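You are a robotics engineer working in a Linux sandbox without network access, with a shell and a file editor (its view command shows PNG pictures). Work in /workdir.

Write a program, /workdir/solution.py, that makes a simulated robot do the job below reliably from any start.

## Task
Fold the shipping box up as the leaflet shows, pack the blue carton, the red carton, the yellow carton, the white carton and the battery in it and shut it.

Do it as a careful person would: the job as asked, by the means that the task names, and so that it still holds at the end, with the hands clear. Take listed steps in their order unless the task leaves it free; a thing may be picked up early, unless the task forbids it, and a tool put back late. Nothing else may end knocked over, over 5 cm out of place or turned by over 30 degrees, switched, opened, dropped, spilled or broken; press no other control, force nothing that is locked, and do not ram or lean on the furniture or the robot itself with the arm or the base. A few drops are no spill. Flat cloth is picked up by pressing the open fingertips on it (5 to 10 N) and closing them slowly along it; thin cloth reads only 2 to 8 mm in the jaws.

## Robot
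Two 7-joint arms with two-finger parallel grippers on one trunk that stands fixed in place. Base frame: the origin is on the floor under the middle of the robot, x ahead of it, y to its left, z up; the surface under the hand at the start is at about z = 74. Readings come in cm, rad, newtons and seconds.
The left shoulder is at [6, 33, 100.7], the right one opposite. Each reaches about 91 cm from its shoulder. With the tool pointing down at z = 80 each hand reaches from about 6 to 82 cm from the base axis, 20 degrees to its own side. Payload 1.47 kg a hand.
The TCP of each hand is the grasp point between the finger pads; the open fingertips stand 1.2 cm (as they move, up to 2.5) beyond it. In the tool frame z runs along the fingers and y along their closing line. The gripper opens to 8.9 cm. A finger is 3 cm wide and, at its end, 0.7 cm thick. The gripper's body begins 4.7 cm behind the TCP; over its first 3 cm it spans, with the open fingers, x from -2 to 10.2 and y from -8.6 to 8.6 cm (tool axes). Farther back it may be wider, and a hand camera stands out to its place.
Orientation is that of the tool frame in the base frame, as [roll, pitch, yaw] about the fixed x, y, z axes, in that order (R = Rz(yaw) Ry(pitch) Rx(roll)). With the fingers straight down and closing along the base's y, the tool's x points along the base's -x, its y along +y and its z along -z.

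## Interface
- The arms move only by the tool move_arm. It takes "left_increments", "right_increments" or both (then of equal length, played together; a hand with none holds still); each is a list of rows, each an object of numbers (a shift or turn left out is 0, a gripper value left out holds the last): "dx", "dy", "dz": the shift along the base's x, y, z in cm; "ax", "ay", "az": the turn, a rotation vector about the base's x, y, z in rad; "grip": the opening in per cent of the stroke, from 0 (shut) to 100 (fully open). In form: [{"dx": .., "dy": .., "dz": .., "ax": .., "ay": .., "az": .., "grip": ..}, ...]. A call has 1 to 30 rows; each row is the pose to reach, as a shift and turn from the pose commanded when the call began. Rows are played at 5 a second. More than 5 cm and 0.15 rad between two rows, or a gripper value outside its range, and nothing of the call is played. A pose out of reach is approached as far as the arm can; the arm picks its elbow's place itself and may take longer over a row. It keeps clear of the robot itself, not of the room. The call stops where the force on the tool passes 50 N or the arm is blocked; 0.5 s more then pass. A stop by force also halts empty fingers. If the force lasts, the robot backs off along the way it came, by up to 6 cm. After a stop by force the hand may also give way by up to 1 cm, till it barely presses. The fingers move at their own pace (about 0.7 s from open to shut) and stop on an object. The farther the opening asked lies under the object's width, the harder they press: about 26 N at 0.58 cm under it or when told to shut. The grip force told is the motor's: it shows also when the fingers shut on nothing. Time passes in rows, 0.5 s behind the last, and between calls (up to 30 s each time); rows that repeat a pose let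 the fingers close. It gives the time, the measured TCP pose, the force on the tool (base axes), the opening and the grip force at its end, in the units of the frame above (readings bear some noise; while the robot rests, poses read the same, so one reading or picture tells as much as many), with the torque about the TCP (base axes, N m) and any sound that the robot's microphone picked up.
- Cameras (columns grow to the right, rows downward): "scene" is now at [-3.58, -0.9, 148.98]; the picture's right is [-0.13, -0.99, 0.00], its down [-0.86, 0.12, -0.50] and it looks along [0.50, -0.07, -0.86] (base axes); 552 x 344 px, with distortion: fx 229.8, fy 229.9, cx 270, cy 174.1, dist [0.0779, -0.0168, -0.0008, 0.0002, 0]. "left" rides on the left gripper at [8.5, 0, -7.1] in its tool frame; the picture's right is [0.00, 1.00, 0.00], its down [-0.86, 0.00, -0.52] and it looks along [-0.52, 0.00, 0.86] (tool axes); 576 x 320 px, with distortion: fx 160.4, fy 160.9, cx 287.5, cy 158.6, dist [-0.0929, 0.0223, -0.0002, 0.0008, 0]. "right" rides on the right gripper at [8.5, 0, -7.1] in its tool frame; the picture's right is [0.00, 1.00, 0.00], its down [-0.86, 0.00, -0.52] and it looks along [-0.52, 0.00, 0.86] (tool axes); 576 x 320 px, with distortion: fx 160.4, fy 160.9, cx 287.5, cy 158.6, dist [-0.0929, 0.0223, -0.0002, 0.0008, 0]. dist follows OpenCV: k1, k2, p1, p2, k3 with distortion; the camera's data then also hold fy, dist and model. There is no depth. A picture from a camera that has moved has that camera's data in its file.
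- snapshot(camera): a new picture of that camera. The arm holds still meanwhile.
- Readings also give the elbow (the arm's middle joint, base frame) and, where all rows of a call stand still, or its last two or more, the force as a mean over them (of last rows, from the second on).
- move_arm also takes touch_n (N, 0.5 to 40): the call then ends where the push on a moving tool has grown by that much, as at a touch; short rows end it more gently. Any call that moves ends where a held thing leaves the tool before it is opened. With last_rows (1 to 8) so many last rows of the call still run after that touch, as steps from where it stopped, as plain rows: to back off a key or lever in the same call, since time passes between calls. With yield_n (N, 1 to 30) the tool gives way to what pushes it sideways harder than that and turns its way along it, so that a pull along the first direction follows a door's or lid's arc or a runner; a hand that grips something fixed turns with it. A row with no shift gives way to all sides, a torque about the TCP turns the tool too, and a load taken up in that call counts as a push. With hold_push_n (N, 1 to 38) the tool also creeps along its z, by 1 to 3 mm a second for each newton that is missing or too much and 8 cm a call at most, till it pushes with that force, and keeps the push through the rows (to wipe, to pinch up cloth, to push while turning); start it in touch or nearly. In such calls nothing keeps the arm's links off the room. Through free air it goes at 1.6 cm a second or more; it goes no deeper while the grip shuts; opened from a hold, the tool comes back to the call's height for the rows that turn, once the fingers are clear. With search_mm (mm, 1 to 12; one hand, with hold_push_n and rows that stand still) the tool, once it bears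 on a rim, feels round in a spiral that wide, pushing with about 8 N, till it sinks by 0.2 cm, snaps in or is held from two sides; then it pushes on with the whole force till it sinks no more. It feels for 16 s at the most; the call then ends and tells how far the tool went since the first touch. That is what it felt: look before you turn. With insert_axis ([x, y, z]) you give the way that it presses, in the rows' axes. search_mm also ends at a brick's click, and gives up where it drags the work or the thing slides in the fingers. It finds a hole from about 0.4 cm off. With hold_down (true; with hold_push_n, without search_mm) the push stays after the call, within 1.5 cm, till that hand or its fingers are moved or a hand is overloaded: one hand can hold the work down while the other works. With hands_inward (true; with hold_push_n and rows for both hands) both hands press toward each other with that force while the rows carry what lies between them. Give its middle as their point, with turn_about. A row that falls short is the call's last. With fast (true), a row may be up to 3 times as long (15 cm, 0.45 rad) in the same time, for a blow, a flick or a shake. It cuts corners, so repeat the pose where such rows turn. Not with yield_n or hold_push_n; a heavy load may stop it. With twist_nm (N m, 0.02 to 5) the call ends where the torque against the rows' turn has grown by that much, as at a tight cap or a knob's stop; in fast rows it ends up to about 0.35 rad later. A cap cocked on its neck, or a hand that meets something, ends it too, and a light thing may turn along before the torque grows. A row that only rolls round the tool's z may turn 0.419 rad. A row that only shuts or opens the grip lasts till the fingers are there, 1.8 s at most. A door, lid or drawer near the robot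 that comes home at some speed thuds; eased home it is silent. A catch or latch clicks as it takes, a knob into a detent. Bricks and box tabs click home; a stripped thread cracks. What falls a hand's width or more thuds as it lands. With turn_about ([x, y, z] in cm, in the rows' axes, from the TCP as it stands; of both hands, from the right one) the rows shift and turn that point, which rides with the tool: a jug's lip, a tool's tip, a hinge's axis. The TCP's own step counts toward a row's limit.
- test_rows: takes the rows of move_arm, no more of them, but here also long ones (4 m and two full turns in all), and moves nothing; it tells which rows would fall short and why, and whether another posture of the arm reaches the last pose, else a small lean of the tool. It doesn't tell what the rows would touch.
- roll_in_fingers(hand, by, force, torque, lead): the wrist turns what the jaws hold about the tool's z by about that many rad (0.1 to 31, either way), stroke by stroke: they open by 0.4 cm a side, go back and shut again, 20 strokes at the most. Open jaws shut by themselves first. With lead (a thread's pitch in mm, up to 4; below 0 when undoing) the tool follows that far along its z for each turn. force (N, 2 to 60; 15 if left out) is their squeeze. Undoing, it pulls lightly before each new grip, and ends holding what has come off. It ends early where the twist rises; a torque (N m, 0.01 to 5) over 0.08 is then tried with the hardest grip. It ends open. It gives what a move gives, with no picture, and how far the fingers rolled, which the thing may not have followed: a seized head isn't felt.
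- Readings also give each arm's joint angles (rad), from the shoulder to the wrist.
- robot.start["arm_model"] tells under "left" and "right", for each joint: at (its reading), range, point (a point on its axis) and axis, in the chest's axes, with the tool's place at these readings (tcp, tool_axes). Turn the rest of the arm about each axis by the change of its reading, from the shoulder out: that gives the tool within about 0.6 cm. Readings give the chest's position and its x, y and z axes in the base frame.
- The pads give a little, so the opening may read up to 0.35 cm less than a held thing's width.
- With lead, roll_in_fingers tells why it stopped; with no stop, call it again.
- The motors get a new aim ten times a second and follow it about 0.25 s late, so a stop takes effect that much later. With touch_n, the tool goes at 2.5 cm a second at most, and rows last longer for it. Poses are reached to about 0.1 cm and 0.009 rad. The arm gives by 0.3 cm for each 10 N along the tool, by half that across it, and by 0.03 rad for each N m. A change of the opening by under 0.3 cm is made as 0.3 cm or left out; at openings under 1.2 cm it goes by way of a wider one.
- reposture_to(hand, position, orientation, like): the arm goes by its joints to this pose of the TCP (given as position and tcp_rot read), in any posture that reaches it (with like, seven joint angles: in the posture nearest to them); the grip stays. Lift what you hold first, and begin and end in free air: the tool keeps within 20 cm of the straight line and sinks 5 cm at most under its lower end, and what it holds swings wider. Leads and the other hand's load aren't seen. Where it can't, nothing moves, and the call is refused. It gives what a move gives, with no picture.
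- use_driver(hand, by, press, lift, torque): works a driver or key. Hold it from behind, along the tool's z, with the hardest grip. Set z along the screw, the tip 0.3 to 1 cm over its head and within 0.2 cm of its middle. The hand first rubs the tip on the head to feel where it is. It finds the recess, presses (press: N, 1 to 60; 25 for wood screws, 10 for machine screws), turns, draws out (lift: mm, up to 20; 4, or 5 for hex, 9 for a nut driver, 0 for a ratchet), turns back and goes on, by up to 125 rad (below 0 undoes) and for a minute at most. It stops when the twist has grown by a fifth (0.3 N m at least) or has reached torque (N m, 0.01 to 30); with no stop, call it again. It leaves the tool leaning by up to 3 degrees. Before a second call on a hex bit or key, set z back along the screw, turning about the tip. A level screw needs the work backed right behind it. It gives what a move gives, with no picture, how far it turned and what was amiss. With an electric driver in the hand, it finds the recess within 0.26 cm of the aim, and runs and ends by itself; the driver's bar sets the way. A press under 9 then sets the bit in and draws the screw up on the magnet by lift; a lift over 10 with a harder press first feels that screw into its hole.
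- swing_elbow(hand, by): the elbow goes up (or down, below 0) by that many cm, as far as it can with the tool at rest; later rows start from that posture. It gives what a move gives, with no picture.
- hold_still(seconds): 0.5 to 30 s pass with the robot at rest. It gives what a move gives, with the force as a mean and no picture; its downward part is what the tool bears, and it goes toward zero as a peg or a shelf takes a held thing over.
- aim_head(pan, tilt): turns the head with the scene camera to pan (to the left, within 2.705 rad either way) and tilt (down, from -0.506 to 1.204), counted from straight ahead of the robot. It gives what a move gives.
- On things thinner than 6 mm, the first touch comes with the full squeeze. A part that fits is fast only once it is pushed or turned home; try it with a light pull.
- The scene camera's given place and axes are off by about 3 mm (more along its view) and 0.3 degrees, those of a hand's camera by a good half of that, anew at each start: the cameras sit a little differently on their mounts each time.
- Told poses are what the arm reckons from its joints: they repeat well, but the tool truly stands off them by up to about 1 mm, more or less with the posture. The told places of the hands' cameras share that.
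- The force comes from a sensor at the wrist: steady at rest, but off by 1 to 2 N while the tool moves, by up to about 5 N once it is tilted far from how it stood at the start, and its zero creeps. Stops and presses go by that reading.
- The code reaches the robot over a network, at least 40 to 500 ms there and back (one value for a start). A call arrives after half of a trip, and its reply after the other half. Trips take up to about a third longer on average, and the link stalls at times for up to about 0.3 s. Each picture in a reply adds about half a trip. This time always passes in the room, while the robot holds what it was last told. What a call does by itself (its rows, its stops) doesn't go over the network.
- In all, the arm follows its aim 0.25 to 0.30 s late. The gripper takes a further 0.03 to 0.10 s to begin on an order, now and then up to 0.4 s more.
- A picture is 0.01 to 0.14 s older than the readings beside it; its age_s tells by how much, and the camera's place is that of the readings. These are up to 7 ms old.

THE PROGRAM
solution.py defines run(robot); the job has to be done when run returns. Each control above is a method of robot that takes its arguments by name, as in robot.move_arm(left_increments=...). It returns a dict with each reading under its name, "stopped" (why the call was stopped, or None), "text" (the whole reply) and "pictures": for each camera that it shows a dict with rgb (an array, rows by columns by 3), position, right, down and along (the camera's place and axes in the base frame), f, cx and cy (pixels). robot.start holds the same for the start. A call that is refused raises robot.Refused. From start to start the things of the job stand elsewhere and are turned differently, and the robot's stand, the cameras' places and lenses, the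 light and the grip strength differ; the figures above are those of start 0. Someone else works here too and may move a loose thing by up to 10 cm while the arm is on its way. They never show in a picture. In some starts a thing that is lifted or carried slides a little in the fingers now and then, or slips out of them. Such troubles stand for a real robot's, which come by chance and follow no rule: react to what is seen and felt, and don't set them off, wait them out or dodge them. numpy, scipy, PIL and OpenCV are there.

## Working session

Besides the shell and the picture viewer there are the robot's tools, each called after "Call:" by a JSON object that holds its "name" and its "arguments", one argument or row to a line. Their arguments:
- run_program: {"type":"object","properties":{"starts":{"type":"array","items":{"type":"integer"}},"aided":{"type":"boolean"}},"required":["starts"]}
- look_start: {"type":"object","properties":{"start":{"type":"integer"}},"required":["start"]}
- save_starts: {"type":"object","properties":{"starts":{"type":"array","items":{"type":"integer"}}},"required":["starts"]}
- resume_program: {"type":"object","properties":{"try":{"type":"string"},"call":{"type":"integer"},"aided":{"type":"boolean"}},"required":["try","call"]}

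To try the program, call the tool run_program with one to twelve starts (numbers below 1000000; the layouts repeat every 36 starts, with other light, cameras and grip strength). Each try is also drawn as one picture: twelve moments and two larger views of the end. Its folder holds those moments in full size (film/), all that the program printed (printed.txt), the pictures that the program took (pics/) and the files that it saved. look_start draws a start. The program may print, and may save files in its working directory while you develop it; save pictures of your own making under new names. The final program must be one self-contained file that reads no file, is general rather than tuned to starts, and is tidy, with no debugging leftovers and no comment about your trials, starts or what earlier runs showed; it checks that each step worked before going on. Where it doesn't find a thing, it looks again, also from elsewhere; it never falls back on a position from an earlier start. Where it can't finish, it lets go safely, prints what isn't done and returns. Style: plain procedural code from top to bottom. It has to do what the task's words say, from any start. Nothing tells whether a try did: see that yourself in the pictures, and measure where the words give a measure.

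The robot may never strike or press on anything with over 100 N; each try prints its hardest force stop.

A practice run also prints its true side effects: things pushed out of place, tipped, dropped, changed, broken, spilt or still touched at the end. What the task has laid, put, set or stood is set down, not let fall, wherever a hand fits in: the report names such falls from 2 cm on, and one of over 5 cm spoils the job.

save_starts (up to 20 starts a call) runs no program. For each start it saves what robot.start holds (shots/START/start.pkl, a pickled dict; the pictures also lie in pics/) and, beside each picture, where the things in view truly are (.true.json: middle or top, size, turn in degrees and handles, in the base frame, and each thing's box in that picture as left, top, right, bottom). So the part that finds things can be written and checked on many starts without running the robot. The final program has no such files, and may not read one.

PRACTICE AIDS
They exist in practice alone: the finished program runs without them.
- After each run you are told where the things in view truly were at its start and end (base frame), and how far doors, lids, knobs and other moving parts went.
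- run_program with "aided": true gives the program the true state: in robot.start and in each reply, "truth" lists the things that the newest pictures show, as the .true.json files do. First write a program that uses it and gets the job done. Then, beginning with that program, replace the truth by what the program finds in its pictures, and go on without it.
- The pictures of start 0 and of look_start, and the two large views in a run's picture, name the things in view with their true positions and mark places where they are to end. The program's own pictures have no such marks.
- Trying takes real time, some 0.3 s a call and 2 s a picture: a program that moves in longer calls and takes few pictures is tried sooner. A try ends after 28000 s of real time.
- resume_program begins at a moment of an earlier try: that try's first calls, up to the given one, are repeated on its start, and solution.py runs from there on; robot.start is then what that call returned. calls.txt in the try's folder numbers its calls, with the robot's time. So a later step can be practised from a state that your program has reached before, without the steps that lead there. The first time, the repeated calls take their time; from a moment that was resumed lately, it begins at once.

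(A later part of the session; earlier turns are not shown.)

```bash
cd /workdir && for r in 020 021 022 023 024 029 031 033 034; do echo "--- $r"; sed -n '/^def run/,$p' runs/${r}_start26/solution.py; done; cut -c1-150 runs/023_start26/printed.txt | head -70
```

```text
--- 020
def run(robot):
    begin(robot); setbox((42.8,-6.5),-5); home(); look('scene','',True)
    side(-1); side(1)
    hold(1,3,1.5); ear(-1,-1)
    move({'right':tip((0,-16,12),lean(-90,25))})
    move({'left':[rise('left',11),tip((0,16,12),lean(90,25))]})
    hold(-1,3,-1.5); ear(1,-1); look('scene')
--- 021
def run(robot):
    begin(robot); setbox((42.8,-6.5),-5); home()
    side(-1); side(1); ear(1,-1)
    hold(1,2,1.5); ear(-1,-1); look('scene')
    front(-1); look('scene')
--- 022
def run(robot):
    begin(robot); setbox((43.1,-6.3),-5)
    h='left'; d=np.array([0,1.,0])
    def show(tag):
        robot.snapshot(camera='left')
    def st(tag):
        r=robot.snapshot(camera='left'); T=r['truth']; T=T.get('things',T) if isinstance(T,dict) else T
        a=[t['now'] for t in T if t['name']=='shipping box left side']
        R=S['B'].T@pose(h)[1]
        print(tag,where(h,d),force(h),S['r'][h+'_finger_gap'],'tilt %.1f'%np.degrees(np.arcsin(-R[1,2])),a,S['r']['t'])
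    st('start')
    p,R=S['cmd'][h]; g=5.5/8.88*100
    for k in range(1,13):
        move({h:[(p+Z*0.07*k,R,g)]}); st(k)
--- 023
def run(robot):
  try:
    begin(robot); setbox((43.1,-6.3),-5)
    side(1); ear(1,-1)
    hold(1,2,1.5); ear(-1,-1); look('scene')
    front(-1); look('scene')
  except SystemExit: pass
--- 024
def run(robot):
    begin(robot); setbox((43.6,-6.5),-5.5)
    h='right'; d=np.array([-1.,0,0]); H=np.array([-7.15,0,0]); gap=6
    def at(r,a,z,t=6): return tip(H+d*r*cosd(a)+Z*(z+r*sind(a)),lean(180,t+a/3,90),gap,d)
    def st(tag,pic=False):
        a=''
        if pic:
            r=robot.snapshot(camera='right'); T=r['truth']; T=T.get('things',T) if isinstance(T,dict) else T
            a=[(t['name'][13:15],t['now']) for t in T if t['name'][13:] in('front wall','wall top','inner wall')]
        R=S['B'].T@pose(h)[1]
        print(tag,where(h,d),force(h),S['r'][h+'_finger_gap'],R[:,2],a)
    for sq in (0.7,1.0):
        r=10.15-sq
        move({h:[rise(h,5),at(10.75,0,3),at(10.75,0,0.8)]}); st('free',True)
        move({h:[at(10.75,0,0.2),at(10.75,0,-0.3),at(r,0,-0.45)]},step=0.4); st('in')
        for z in (-0.1,0.1): move({h:at(r,0,z)}); st(z)
        for a in (1,2,3,4.5,6,8,10,13):
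            move({h:at(r,a,0.1)},step=0.1); st(a,a in(2,4.5,8,13))
            if force(h)@d<2: break
        else: return
--- 029
def run(robot):
  try:
    begin(robot); setbox((43.6,-6.5),-5.5)
    front(-1); look('scene')
  except SystemExit: pass
--- 031
def run(robot):
  try:
    begin(robot); setbox((43.6,-6.4),-5.5)
    roll(-1); look('scene')
  except SystemExit: pass
--- 033
def run(robot):
  try:
    begin(robot); setbox((43.7,-6.3),-5.5); S['grip']['right']=0
    s=-1
    h=HAND[s]; o=HAND[-s]; R=lean(-90*s,35); v=-6.5*s
    p,Q=S['cmd'][o]
    move({o:[(p,Q,35),(p+Z*8,Q,35),tip((-3,v*1.3,10),R),tip((-6.6,v,8),R),tip((-6.6,v,6),R)]}); rep(o,'over')
    for z in (5,4.6,4.2,3.9):
        move({o:[tip((-6.6,v,z+0.2),R),tip((-6.6,v,z),R)]}); rep(o,'press'); look(h)
    p,Q=S['cmd'][h]
    for d in (0.4,0.8):
        move({h:[(p-Z*d,Q,0)]*2}); rep(h,'down'); rep(o); look(h)
    move({h:[(p-Z*0.8,Q,14)]*2}); rep(o,'eased'); rep(h); look(h)
    move({h:[(p-Z*0.8,Q,0)]*2}); rep(o,'shut'); rep(h); look(h)
    move({h:[(p-Z*1.2,Q,0)]*2}); rep(o,'down'); rep(h); look(h)
    move({h:[(p,Q,35)]*2+[(p+Z*8,Q,35)]}); look(h)
    move({o:tip((-6.6,v*1.3,10),R)}); look(h,'rest',True)
  except SystemExit: pass
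--- 034
def run(robot):
  try:
    begin(robot); look('right','',True)
    away(1); grip_front(-1); ear(1,1); away(1); leave(-1)
    grip_front(1); ear(-1,1); back(-1); look('scene')
  except SystemExit: pass
[ 0.14 13.98 -0.02] [-1.93 11.68 11.3 ]
[ 0.1  13.97  0.03] [ 1.29 10.55  1.8 ]
[ 0.13 13.91  0.53] [ 1.84 10.   -0.5 ]
  box[43.1, -6.3, 74.1] -5/0  : ls=6 rbe=-1 rfe=-1 rs=79
lifted l [ 0.2 12.3  3.6] F [-3.7 12.1  7.5] g 6.27 t 56.0
  box[43.1, -6.3, 74.1] -5/0  : ls=47 rbe=-1 rfe=-1 rs=79
folded l [0.1 6.7 2.7] F [-0.5  4.5  2. ] g 0.0 t 71.0
  box[43.1, -6.3, 74.1] -5/0  : lbe=-3 lfe=-3 ls=136 rbe=-1 rfe=-1 rs=79
  box[43.2, -6.3, 74.1] -5/0  rest: lbe=-1 lfe=-1 ls=80 rbe=-1 rfe=-1 rs=79
pinched l [-1.5  7.6  2.4] F [0.5 0.2 0.2] g 1.76 t 85.5
  box[43.4, -6.4, 74.1] -6/0  : lbe=-1 lfe=166 ls=89 rbe=-1 rfe=-1 rs=79
  box[43.4, -6.4, 74.1] -6/0  rest: lbe=-1 lfe=97 ls=80 rbe=-1 rfe=-1 rs=79
   NOTE stopped in row 4 (left hand): the force on the tool passed its limit at 50 N (the readings are from after the stop); the commanded pose is now
hold l [2.1 1.6 0.3] F [-4.5  2.5 16.2] g 0.0 t 92.9
pinched r [-1.8 -8.   2.3] F [-0.   0.1  0.1] g 1.76 t 103.6
  box[43.5, -6.5, 74.1] -5/0  : lbe=-1 lfe=97 ls=80 rbe=-1 rfe=168 rs=86
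  box[43.5, -6.5, 74.1] -5/0  rest: lbe=-1 lfe=97 ls=80 rbe=-1 rfe=97 rs=80
  box[43.5, -6.5, 74.1] -5/0  : lbe=-1 lfe=97 ls=80 rbe=-1 rfe=97 rs=80
[-17.43  -0.2    0.03] [-10.52  -1.32  18.1 ]
[-17.23  -0.22   0.06] [-7.55  1.45  5.7 ]
[-16.76  -0.33   1.4 ] [-0.31  0.07 -0.3 ]
  box[43.6, -6.5, 74.1] -5/0  : iw=1 lbe=-1 lfe=97 ls=80 rbe=-1 rfe=97 rs=80 wt=1
lifted r [-15.   -0.4   5.5] F [-0.7  0.2 -0.4] g 6.02 t 120.5
  box[43.6, -6.5, 74.1] -5/0  : iw=1 lbe=-1 lfe=97 ls=80 rbe=-1 rfe=97 rs=80 wt=1
```

```bash
cd /workdir && sed -n '/^def side/,/^def ear/p' runs/021_start26/solution.py; sed -n '/^def lift/,/^def side/p' runs/021_start26/solution.py; for r in 024 029 031 033 034; do echo "--- $r"; cut -c1-140 runs/${r}_start26/printed.txt | head -48; done
```

```text
def side(s):
    h=HAND[s]
    hold(-s,0,0)
    lift(s,(0,9.15*s),90*s,4.85,180)
    R=lean(90*s,33)
    def at(a): return tip((0,s*(9.15+3.8*cosd(a)+0.5*sind(a)),max(0.6,0.15+3.8*sind(a)-0.5*cosd(a))),R)
    move({h:[tip((0,s*15.5,5),R),tip((0,s*15,0.6),R)]+[at(a) for a in np.linspace(15,144,14)]},step=2); wait(6); rep(h,'folded'); look(h)
    move({h:[at(a) for a in (130,115,100,90,80,70)]+[tip((0,s*13,9),R)]},step=2); look(h,'rest',True)
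def ear(s,e,hand=None):
def lift(s,hinge,out,width,yaw,squeeze=10,top=55):
    """hinge: (u,v) of the point on the crease; out: direction (deg) from crease to the free edge"""
    h=HAND[s]; d=np.array([cosd(out),sind(out),0]); H=np.array([*hinge,0]); gap=5.5
    def at(r,a,z): return tip(H+d*r*cosd(a)+Z*(z+r*sind(a)),lean(out,9+a/3,yaw),gap,d)
    move({h:[rise(h,11),at(width+0.7,0,9),at(width+0.7,0,0.8),at(width+0.7,0,0.3),at(width+0.7,0,0),at(width+0.7,0,-0.2)]})
    rep(h,'touch',d); z=where(h,d)[2]-0.07
    r=width-squeeze/12
    move({h:[at(width+0.7,0,z)]+[at(r,0,z)]},step=0.35); rep(h,'squeeze',d)
    move({h:[at(r,a,z+min(a,5)*0.02) for a in np.linspace(0,top,12)[1:]]},step=0.8); rep(h,'lifted',d)
    p,R,g=at(r,top,0.1)
    move({h:[(p+S['B']@(d*2.5+Z*0.5),R,g)]},step=1)
def side(s):
--- 024
free [-17.94   0.09   0.82] [-0.19 -0.12 -0.3 ] 6.02 [ 0.11 -0.   -0.99] [('in', 1.1), ('wa', 1.3), ('fr', 0.5)]
in [-17.21   0.16   0.03] [-10.19  -2.69  14.  ] 6.37 [ 0.08  0.   -1.  ] 
-0.1 [-17.17   0.16   0.04] [-8.71 -0.34  4.5 ] 6.24 [ 0.09  0.   -1.  ] 
0.1 [-17.04   0.09   0.07] [-7.4  -0.31  0.1 ] 6.21 [ 0.09 -0.   -1.  ] 
1 [-17.03   0.1    0.24] [-5.64  0.16 -0.5 ] 6.14 [ 0.11 -0.   -0.99] 
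2 [-16.97   0.06   0.42] [-6.35  0.19 -0.7 ] 6.14 [ 0.11 -0.   -0.99] [('in', 1.1), ('wa', 1.2), ('fr', 2.9)]
3 [-16.99   0.07   0.54] [-5.8  -0.26 -0.5 ] 6.14 [ 0.11 -0.   -0.99] 
4.5 [-16.93   0.08   0.84] [-5.68 -0.45 -0.4 ] 6.14 [ 0.12  0.   -0.99] [('in', 1.8), ('wa', 2.3), ('fr', 4.4)]
6 [-16.9    0.07   1.02] [-5.64 -0.94 -0.7 ] 6.14 [ 0.13  0.   -0.99] 
8 [-16.85   0.08   1.4 ] [-6.08 -0.49 -0.3 ] 6.14 [ 0.14 -0.   -0.99] [('in', 3.3), ('wa', 3.9), ('fr', 6.1)]
10 [-16.8    0.08   1.68] [-6.07 -0.58 -0.4 ] 6.14 [ 0.15 -0.   -0.99] 
13 [-16.64   0.08   2.2 ] [-4.21 -0.1  -0.3 ] 6.11 [ 0.17 -0.   -0.99] [('in', 4.8), ('wa', 5.6), ('fr', 9.3)]
--- 029
brace l [2.2 1.6 0.3] F [-0.2  1.5 21.3] g 0.0 t 123.6
[-17.17   0.14   0.07] [-9.31  0.71  0.8 ]
lifted r [-12.5   0.1   7.1] F [-2.8 -0.1 -0.1] g 6.08 t 134.1
  box[43.7, -6.5, 74.1] -5/0  : fw=45 iw=9 lbe=-1 lfe=97 ls=80 rbe=-1 rfe=97 rs=80 wt=11
clamp l [2.2 9.4 0.4] F [-2.1  1.3  6.8] g 0.29 t 140.3
  box[43.4, -6.3, 74.1] -5/0  : fw=18 lbe=-1 lfe=97 ls=92 rfe=97 rs=79 wt=1
up r [-8.3 -1.4  9.2] F [-2.  -0.4 -1. ] g 0.0 t 145.9
  box[43.6, -6.4, 74.2] -5/0  : fw=81 iw=6 lbe=-1 lfe=97 ls=92 rfe=97 rs=79 wt=7
20 r [-6.3 -1.4  9.6] F [-1.8 -0.2  1. ] g 1.44 t 148.1
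  box[43.6, -6.4, 74.1] -5/0  : fw=91 iw=7 lbe=-1 lfe=97 ls=92 rfe=97 rs=79 wt=9
40 r [-5.  -1.3  8.7] F [-2.3 -0.4  3.7] g 2.91 t 150.3
  box[43.6, -6.4, 74.1] -5/0  : fw=91 iw=13 lbe=-1 lfe=103 ls=92 rfe=97 rs=79 wt=21
60 r [-4.3 -1.4  7.4] F [-0.9  0.3  4.2] g 3.78 t 152.6
  box[43.6, -6.4, 74.1] -5/0  : fw=91 iw=13 lbe=-1 lfe=106 ls=92 rfe=97 rs=79 wt=39
80 r [-4.1 -1.3  6.4] F [0.5 0.2 6. ] g 3.84 t 154.8
  box[43.6, -6.4, 74.1] -5/0  : fw=91 iw=18 lbe=-1 lfe=104 ls=92 rfe=99 rs=82 wt=51
100 r [-4.2 -1.3  5.4] F [0.2 0.1 4.6] g 3.58 t 157.6
  box[43.6, -6.4, 74.1] -5/0  : fw=89 iw=18 lbe=-1 lfe=97 ls=92 rfe=98 rs=85 wt=69
120 r [-4.2 -1.3  4.5] F [-1.3 -1.   8.1] g 3.26 t 159.8
  box[43.6, -6.4, 74.1] -5/0  : fw=89 iw=33 lbe=-1 lfe=97 ls=92 rfe=97 rs=88 wt=75
140 r [-4.5 -1.3  3.4] F [0.2 0.1 3.7] g 2.82 t 162.0
  box[43.6, -6.4, 74.1] -5/0  : fw=90 iw=38 lbe=-1 lfe=95 ls=92 rfe=93 rs=90 wt=92
160 r [-5.1 -1.3  2.6] F [-2.  -0.4  7.8] g 2.18 t 164.8
  box[43.6, -6.4, 74.1] -5/0  : fw=90 iw=53 lbe=-1 lfe=92 ls=92 rfe=91 rs=90 wt=98
180 r [-5.4 -1.3  2.4] F [-0.3 -4.4 19.2] g 1.92 t 167.2
  box[43.6, -6.4, 74.1] -5/0  : fw=89 iw=61 lbe=-1 lfe=91 ls=92 rfe=90 rs=90 wt=97
pinch r [-6.4 -1.3  2.4] F [-3.2 -7.2 29.4] g 1.92 t 168.8
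21.3
  box[43.6, -6.4, 74.1] -5/0  : fw=89 iw=61 lbe=-1 lfe=91 ls=92 rfe=90 rs=90 wt=97
  box[43.4, -6.4, 74.1] -6/0  rest: fw=52 iw=33 lbe=-1 lfe=90 ls=92 rfe=89 rs=80 wt=56
  box[43.4, -6.4, 74.1] -6/0  : fw=52 iw=33 lbe=-1 lfe=90 ls=92 rfe=89 rs=80 wt=56
--- 031
20 r [-6.1 -1.5  9.9] F [-1.9 -0.5  1.2] g 1.31 t 148.1
  box[43.6, -6.4, 74.1] -5/0  : fw=91 iw=7 lbe=-1 lfe=97 ls=92 rfe=97 rs=79 wt=9
40 r [-4.5 -1.5  9.2] F [-2.6 -0.5  2.6] g 3.26 t 150.2
  box[43.6, -6.4, 74.1] -5/0  : fw=91 iw=13 lbe=-1 lfe=106 ls=92 rfe=97 rs=79 wt=21
60 r [-3.2 -1.4  7.9] F [-2.  -0.2  2.5] g 4.51 t 152.6
  box[43.7, -6.4, 74.1] -5/0  : fw=91 iw=13 lbe=-1 lfe=109 ls=92 rfe=98 rs=80 wt=41
80 r [-2.4 -1.5  6.5] F [-0.3  0.7  3.4] g 4.86 t 154.8
  box[43.7, -6.4, 74.1] -5/0  : fw=91 iw=19 lbe=-1 lfe=108 ls=92 rfe=99 rs=83 wt=55
100 r [-2.5 -1.4  5. ] F [-1.2 -0.   5.2] g 4.74 t 157.6
  box[43.7, -6.4, 74.1] -5/0  : fw=91 iw=31 lbe=-1 lfe=97 ls=92 rfe=99 rs=85 wt=63
   NOTE stopped in row 4 (right hand): the held thing left the tool; the commanded pose is now the measured one
120 r [-3.  -1.4  3.7] F [-0.7  0.1  4.5] g 4.16 t 161.6
  box[43.7, -6.4, 74.1] -5/0  : fw=90 iw=49 lbe=-1 lfe=97 ls=92 rfe=96 rs=87 wt=66
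   NOTE stopped in row 4 (right hand): the held thing left the tool; the commanded pose is now the measured one
140 r [-3.9 -1.4  2.8] F [-0.5  0.1  4. ] g 3.39 t 165.5
  box[43.7, -6.4, 74.1] -5/0  : fw=90 iw=66 lbe=-1 lfe=97 ls=92 rfe=93 rs=87 wt=69
   NOTE stopped in row 4 (right hand): the held thing left the tool; the commanded pose is now the measured one
160 r [-5.2 -1.5  1.9] F [-0.6  0.  -0.2] g 2.21 t 169.9
  box[43.6, -6.4, 74.2] -5/0  : fw=89 iw=91 lbe=-1 lfe=90 ls=92 rfe=90 rs=88 wt=68
180 r [-6.1 -1.5  1.8] F [-0.3 -0.5  3.7] g 1.15 t 172.1
  box[43.7, -6.3, 74.2] -5/0  : fw=90 iw=107 lbe=-1 lfe=90 ls=92 rfe=90 rs=88 wt=70
pinch r [-6.8 -1.5  1.7] F [-1.8 -2.3  5.4] g 0.96 t 174.4
19.1
  box[43.7, -6.3, 74.2] -5/0  : fw=90 iw=110 lbe=-1 lfe=90 ls=92 rfe=90 rs=88 wt=70
down r [-6.8 -1.3  1.2] F [-8.2 -4.7 22.5] g 0.96 t 176.7
19.3
  box[43.7, -6.3, 74.2] -5/0  : fw=90 iw=110 lbe=-1 lfe=90 ls=92 rfe=90 rs=88 wt=70
  box[43.6, -6.4, 74.2] -5/0  rest: fw=52 iw=64 lbe=-1 lfe=90 ls=92 rfe=88 rs=80 wt=40
  box[43.6, -6.4, 74.2] -5/0  : fw=52 iw=64 lbe=-1 lfe=90 ls=92 rfe=88 rs=80 wt=40
--- 033
over l [-6.7  6.5  6. ] F [ 0.6 -0.4  1. ] g 0.0 t 178.9
press l [-6.7  6.4  5.4] F [-2.6  2.2  9. ] g 0.0 t 180.2
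  box[43.7, -6.3, 74.1] -5/0  : fw=90.0 iw=110.5 lfe=89.6 ls=91.8 rfe=89.6 rs=88.3 wt=69.6
press l [-6.7  6.4  5.4] F [-6.1  3.7 18.1] g 0.0 t 182.0
  box[43.7, -6.4, 74.1] -5/0  : fw=90.0 iw=110.4 lfe=89.6 ls=91.8 rfe=89.6 rs=88.3 wt=69.6
press l [-6.6  6.4  5.4] F [-9.7  5.6 28.2] g 0.0 t 183.9
  box[43.7, -6.4, 74.1] -5/0  : fw=90.0 iw=109.8 lfe=89.6 ls=91.8 rfe=89.6 rs=88.4 wt=70.3
   NOTE heard: click, click
press l [-6.5  6.4  5.2] F [-10.1   6.1  32.8] g 0.0 t 185.7
  box[43.7, -6.4, 74.1] -6/0  : fw=90.5 iw=98.8 lfe=90.0 ls=91.1 rfe=90.0 rs=88.9 wt=81.7
down r [-6.8 -1.6  1.5] F [ 0.4 -0.3  9.3] g 0.96 t 187.4
 l [-6.5  6.4  5.2] F [-8.4  4.9 30.7] g 0.0 t 187.4
  box[43.7, -6.4, 74.1] -6/0  : fw=90.5 iw=96.4 lfe=90.0 ls=91.1 rfe=90.0 rs=89.0 wt=84.2
down r [-6.8 -1.5  1.5] F [-3.8 -5.5 21.8] g 0.96 t 189.2
 l [-6.5  6.4  5.1] F [-7.1  4.5 28.6] g 0.0 t 189.2
  box[43.7, -6.5, 74.1] -6/0  : fw=90.5 iw=90.9 lfe=90.0 ls=91.1 rfe=90.0 rs=89.2 wt=89.7
   SHORT right [ 0.05 -0.01  0.7 ]
eased l [-6.4  6.4  5.1] F [-6.9  4.3 28.8] g 0.0 t 191.9
 r [-6.8 -1.5  1.5] F [ 0.1  0.1 -0.3] g 1.25 t 191.9
  box[43.8, -6.5, 74.1] -6/0  : fw=90.5 iw=88.8 lfe=90.9 ls=91.1 rfe=90.1 rs=89.3 wt=90.4
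shut l [-6.4  6.4  5.1] F [-5.8  4.  27.8] g 0.0 t 193.9
 r [-6.7 -1.5  1.1] F [-4.6 -6.1 27.3] g 0.96 t 193.9
  box[43.8, -6.5, 74.2] -6/0  : fw=90.5 iw=87.9 lfe=89.9 ls=91.1 rfe=90.0 rs=89.6 wt=92.7
down l [-6.4  6.4  5.1] F [-5.7  4.  27.4] g 0.0 t 195.7
 r [-6.7 -1.4  0.7] F [-4.6 -4.7 28.1] g 0.96 t 195.7
  box[43.8, -6.5, 74.2] -6/0  : fw=90.4 iw=86.8 lfe=89.8 ls=91.1 rfe=89.8 rs=89.7 wt=93.8
   SHORT right [-0.16  0.02 -0.74]
  box[43.9, -6.5, 74.1] -6/0  : fw=90.5 iw=86.7 lfe=90.0 ls=91.0 rs=89.7 wt=93.8
  box[43.5, -6.1, 74.2] -6/0  rest: fw=89.4 iw=85.8 lfe=89.6 ls=91.0 rs=89.7 wt=93.3
--- 034
  box[43.5, -6.1, 74.2] -6/0  : fw=89.4 iw=85.8 lfe=89.6 ls=91.0 rs=89.7 wt=93.3
grip front r [-6.7 -3.5  1.5] F [-3.2 -3.2 12.8] g 0.96 t 207.4
pinched l [1.6 7.5 2.5] F [-0.2  0.1 -0.2] g 1.73 t 218.3
  box[43.6, -6.1, 74.2] -6/0  : fw=90.0 iw=87.5 lbe=165.1 lfe=89.6 ls=91.6 rs=89.7 wt=93.1
  box[43.7, -6.1, 74.2] -6/0  rest: fw=89.8 iw=87.5 lbe=96.7 ls=91.3 rs=89.7 wt=93.1
grip front l [-6.8  3.5  1.5] F [-1.9  2.2  7.2] g 0.96 t 233.7
pinched r [ 1.6 -7.7  2.5] F [-0.5  0.3 -0.2] g 1.76 t 243.8
  box[43.9, -6.2, 74.2] -6/0  : fw=89.5 iw=89.0 lbe=96.5 ls=91.3 rbe=165.8 rfe=89.6 rs=91.6 wt=91.6
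  box[44.0, -6.2, 74.2] -6/0  rest: fw=89.5 iw=89.0 lbe=96.5 ls=91.3 rbe=96.3 rs=90.9 wt=91.6
  box[43.6, -6.3, 76.6] -6/20  tilted: fw=89.5 iw=89.0 lbe=96.5 ls=91.3 rbe=96.2 rs=90.8 wt=91.6
under r [ 18.2 -10.4   2.9] F [ 0.3 -0.7 -0.2] g 0.0 t 252.4
  box[43.6, -6.2, 76.6] -6/20  : fw=89.5 iw=89.0 lbe=96.5 ls=91.3 rbe=96.2 rs=90.8 wt=91.6
down r [ 16.8 -10.4   4.6] F [ 0.6 -1.  -2.1] g 0.0 t 254.8
 l [-6.9  3.4  1.5] F [-0.8  1.3  7. ] g 0.96 t 254.8
  box[44.1, -6.2, 74.5] -6/2  : fw=90.5 iw=89.0 l=8.6 lbe=96.5 ls=91.2 rbe=96.1 rlw=5.9 rs=90.8 wt=91.6
up r [  8.  -11.2   8.2] F [15.7 -8.1  0.8] g 0.0 t 262.9
 l [-7.7  3.6  1.5] F [-12.9   7.   13. ] g 1.09 t 262.9
  box[42.9, -6.5, 74.3] -10/1  : fw=90.5 iw=89.0 l=-31.9 lbe=112.1 ls=91.2 rbe=112.1 rlw=24.4 rs=90.8 wt=91.5
  box[43.9, -6.2, 74.1] -6/0  rest: bw=42.3 fw=89.5 iw=89.1 lbe=96.6 ls=91.2 rbe=96.2 rlw=11.1 rs=90.8 wt=91.5
  box[43.9, -6.2, 74.2] -6/0  : bw=42.2 fw=89.5 iw=89.1 lbe=96.6 ls=91.2 rbe=96.2 rlw=11.1 rs=90.8 wt=91.5
```

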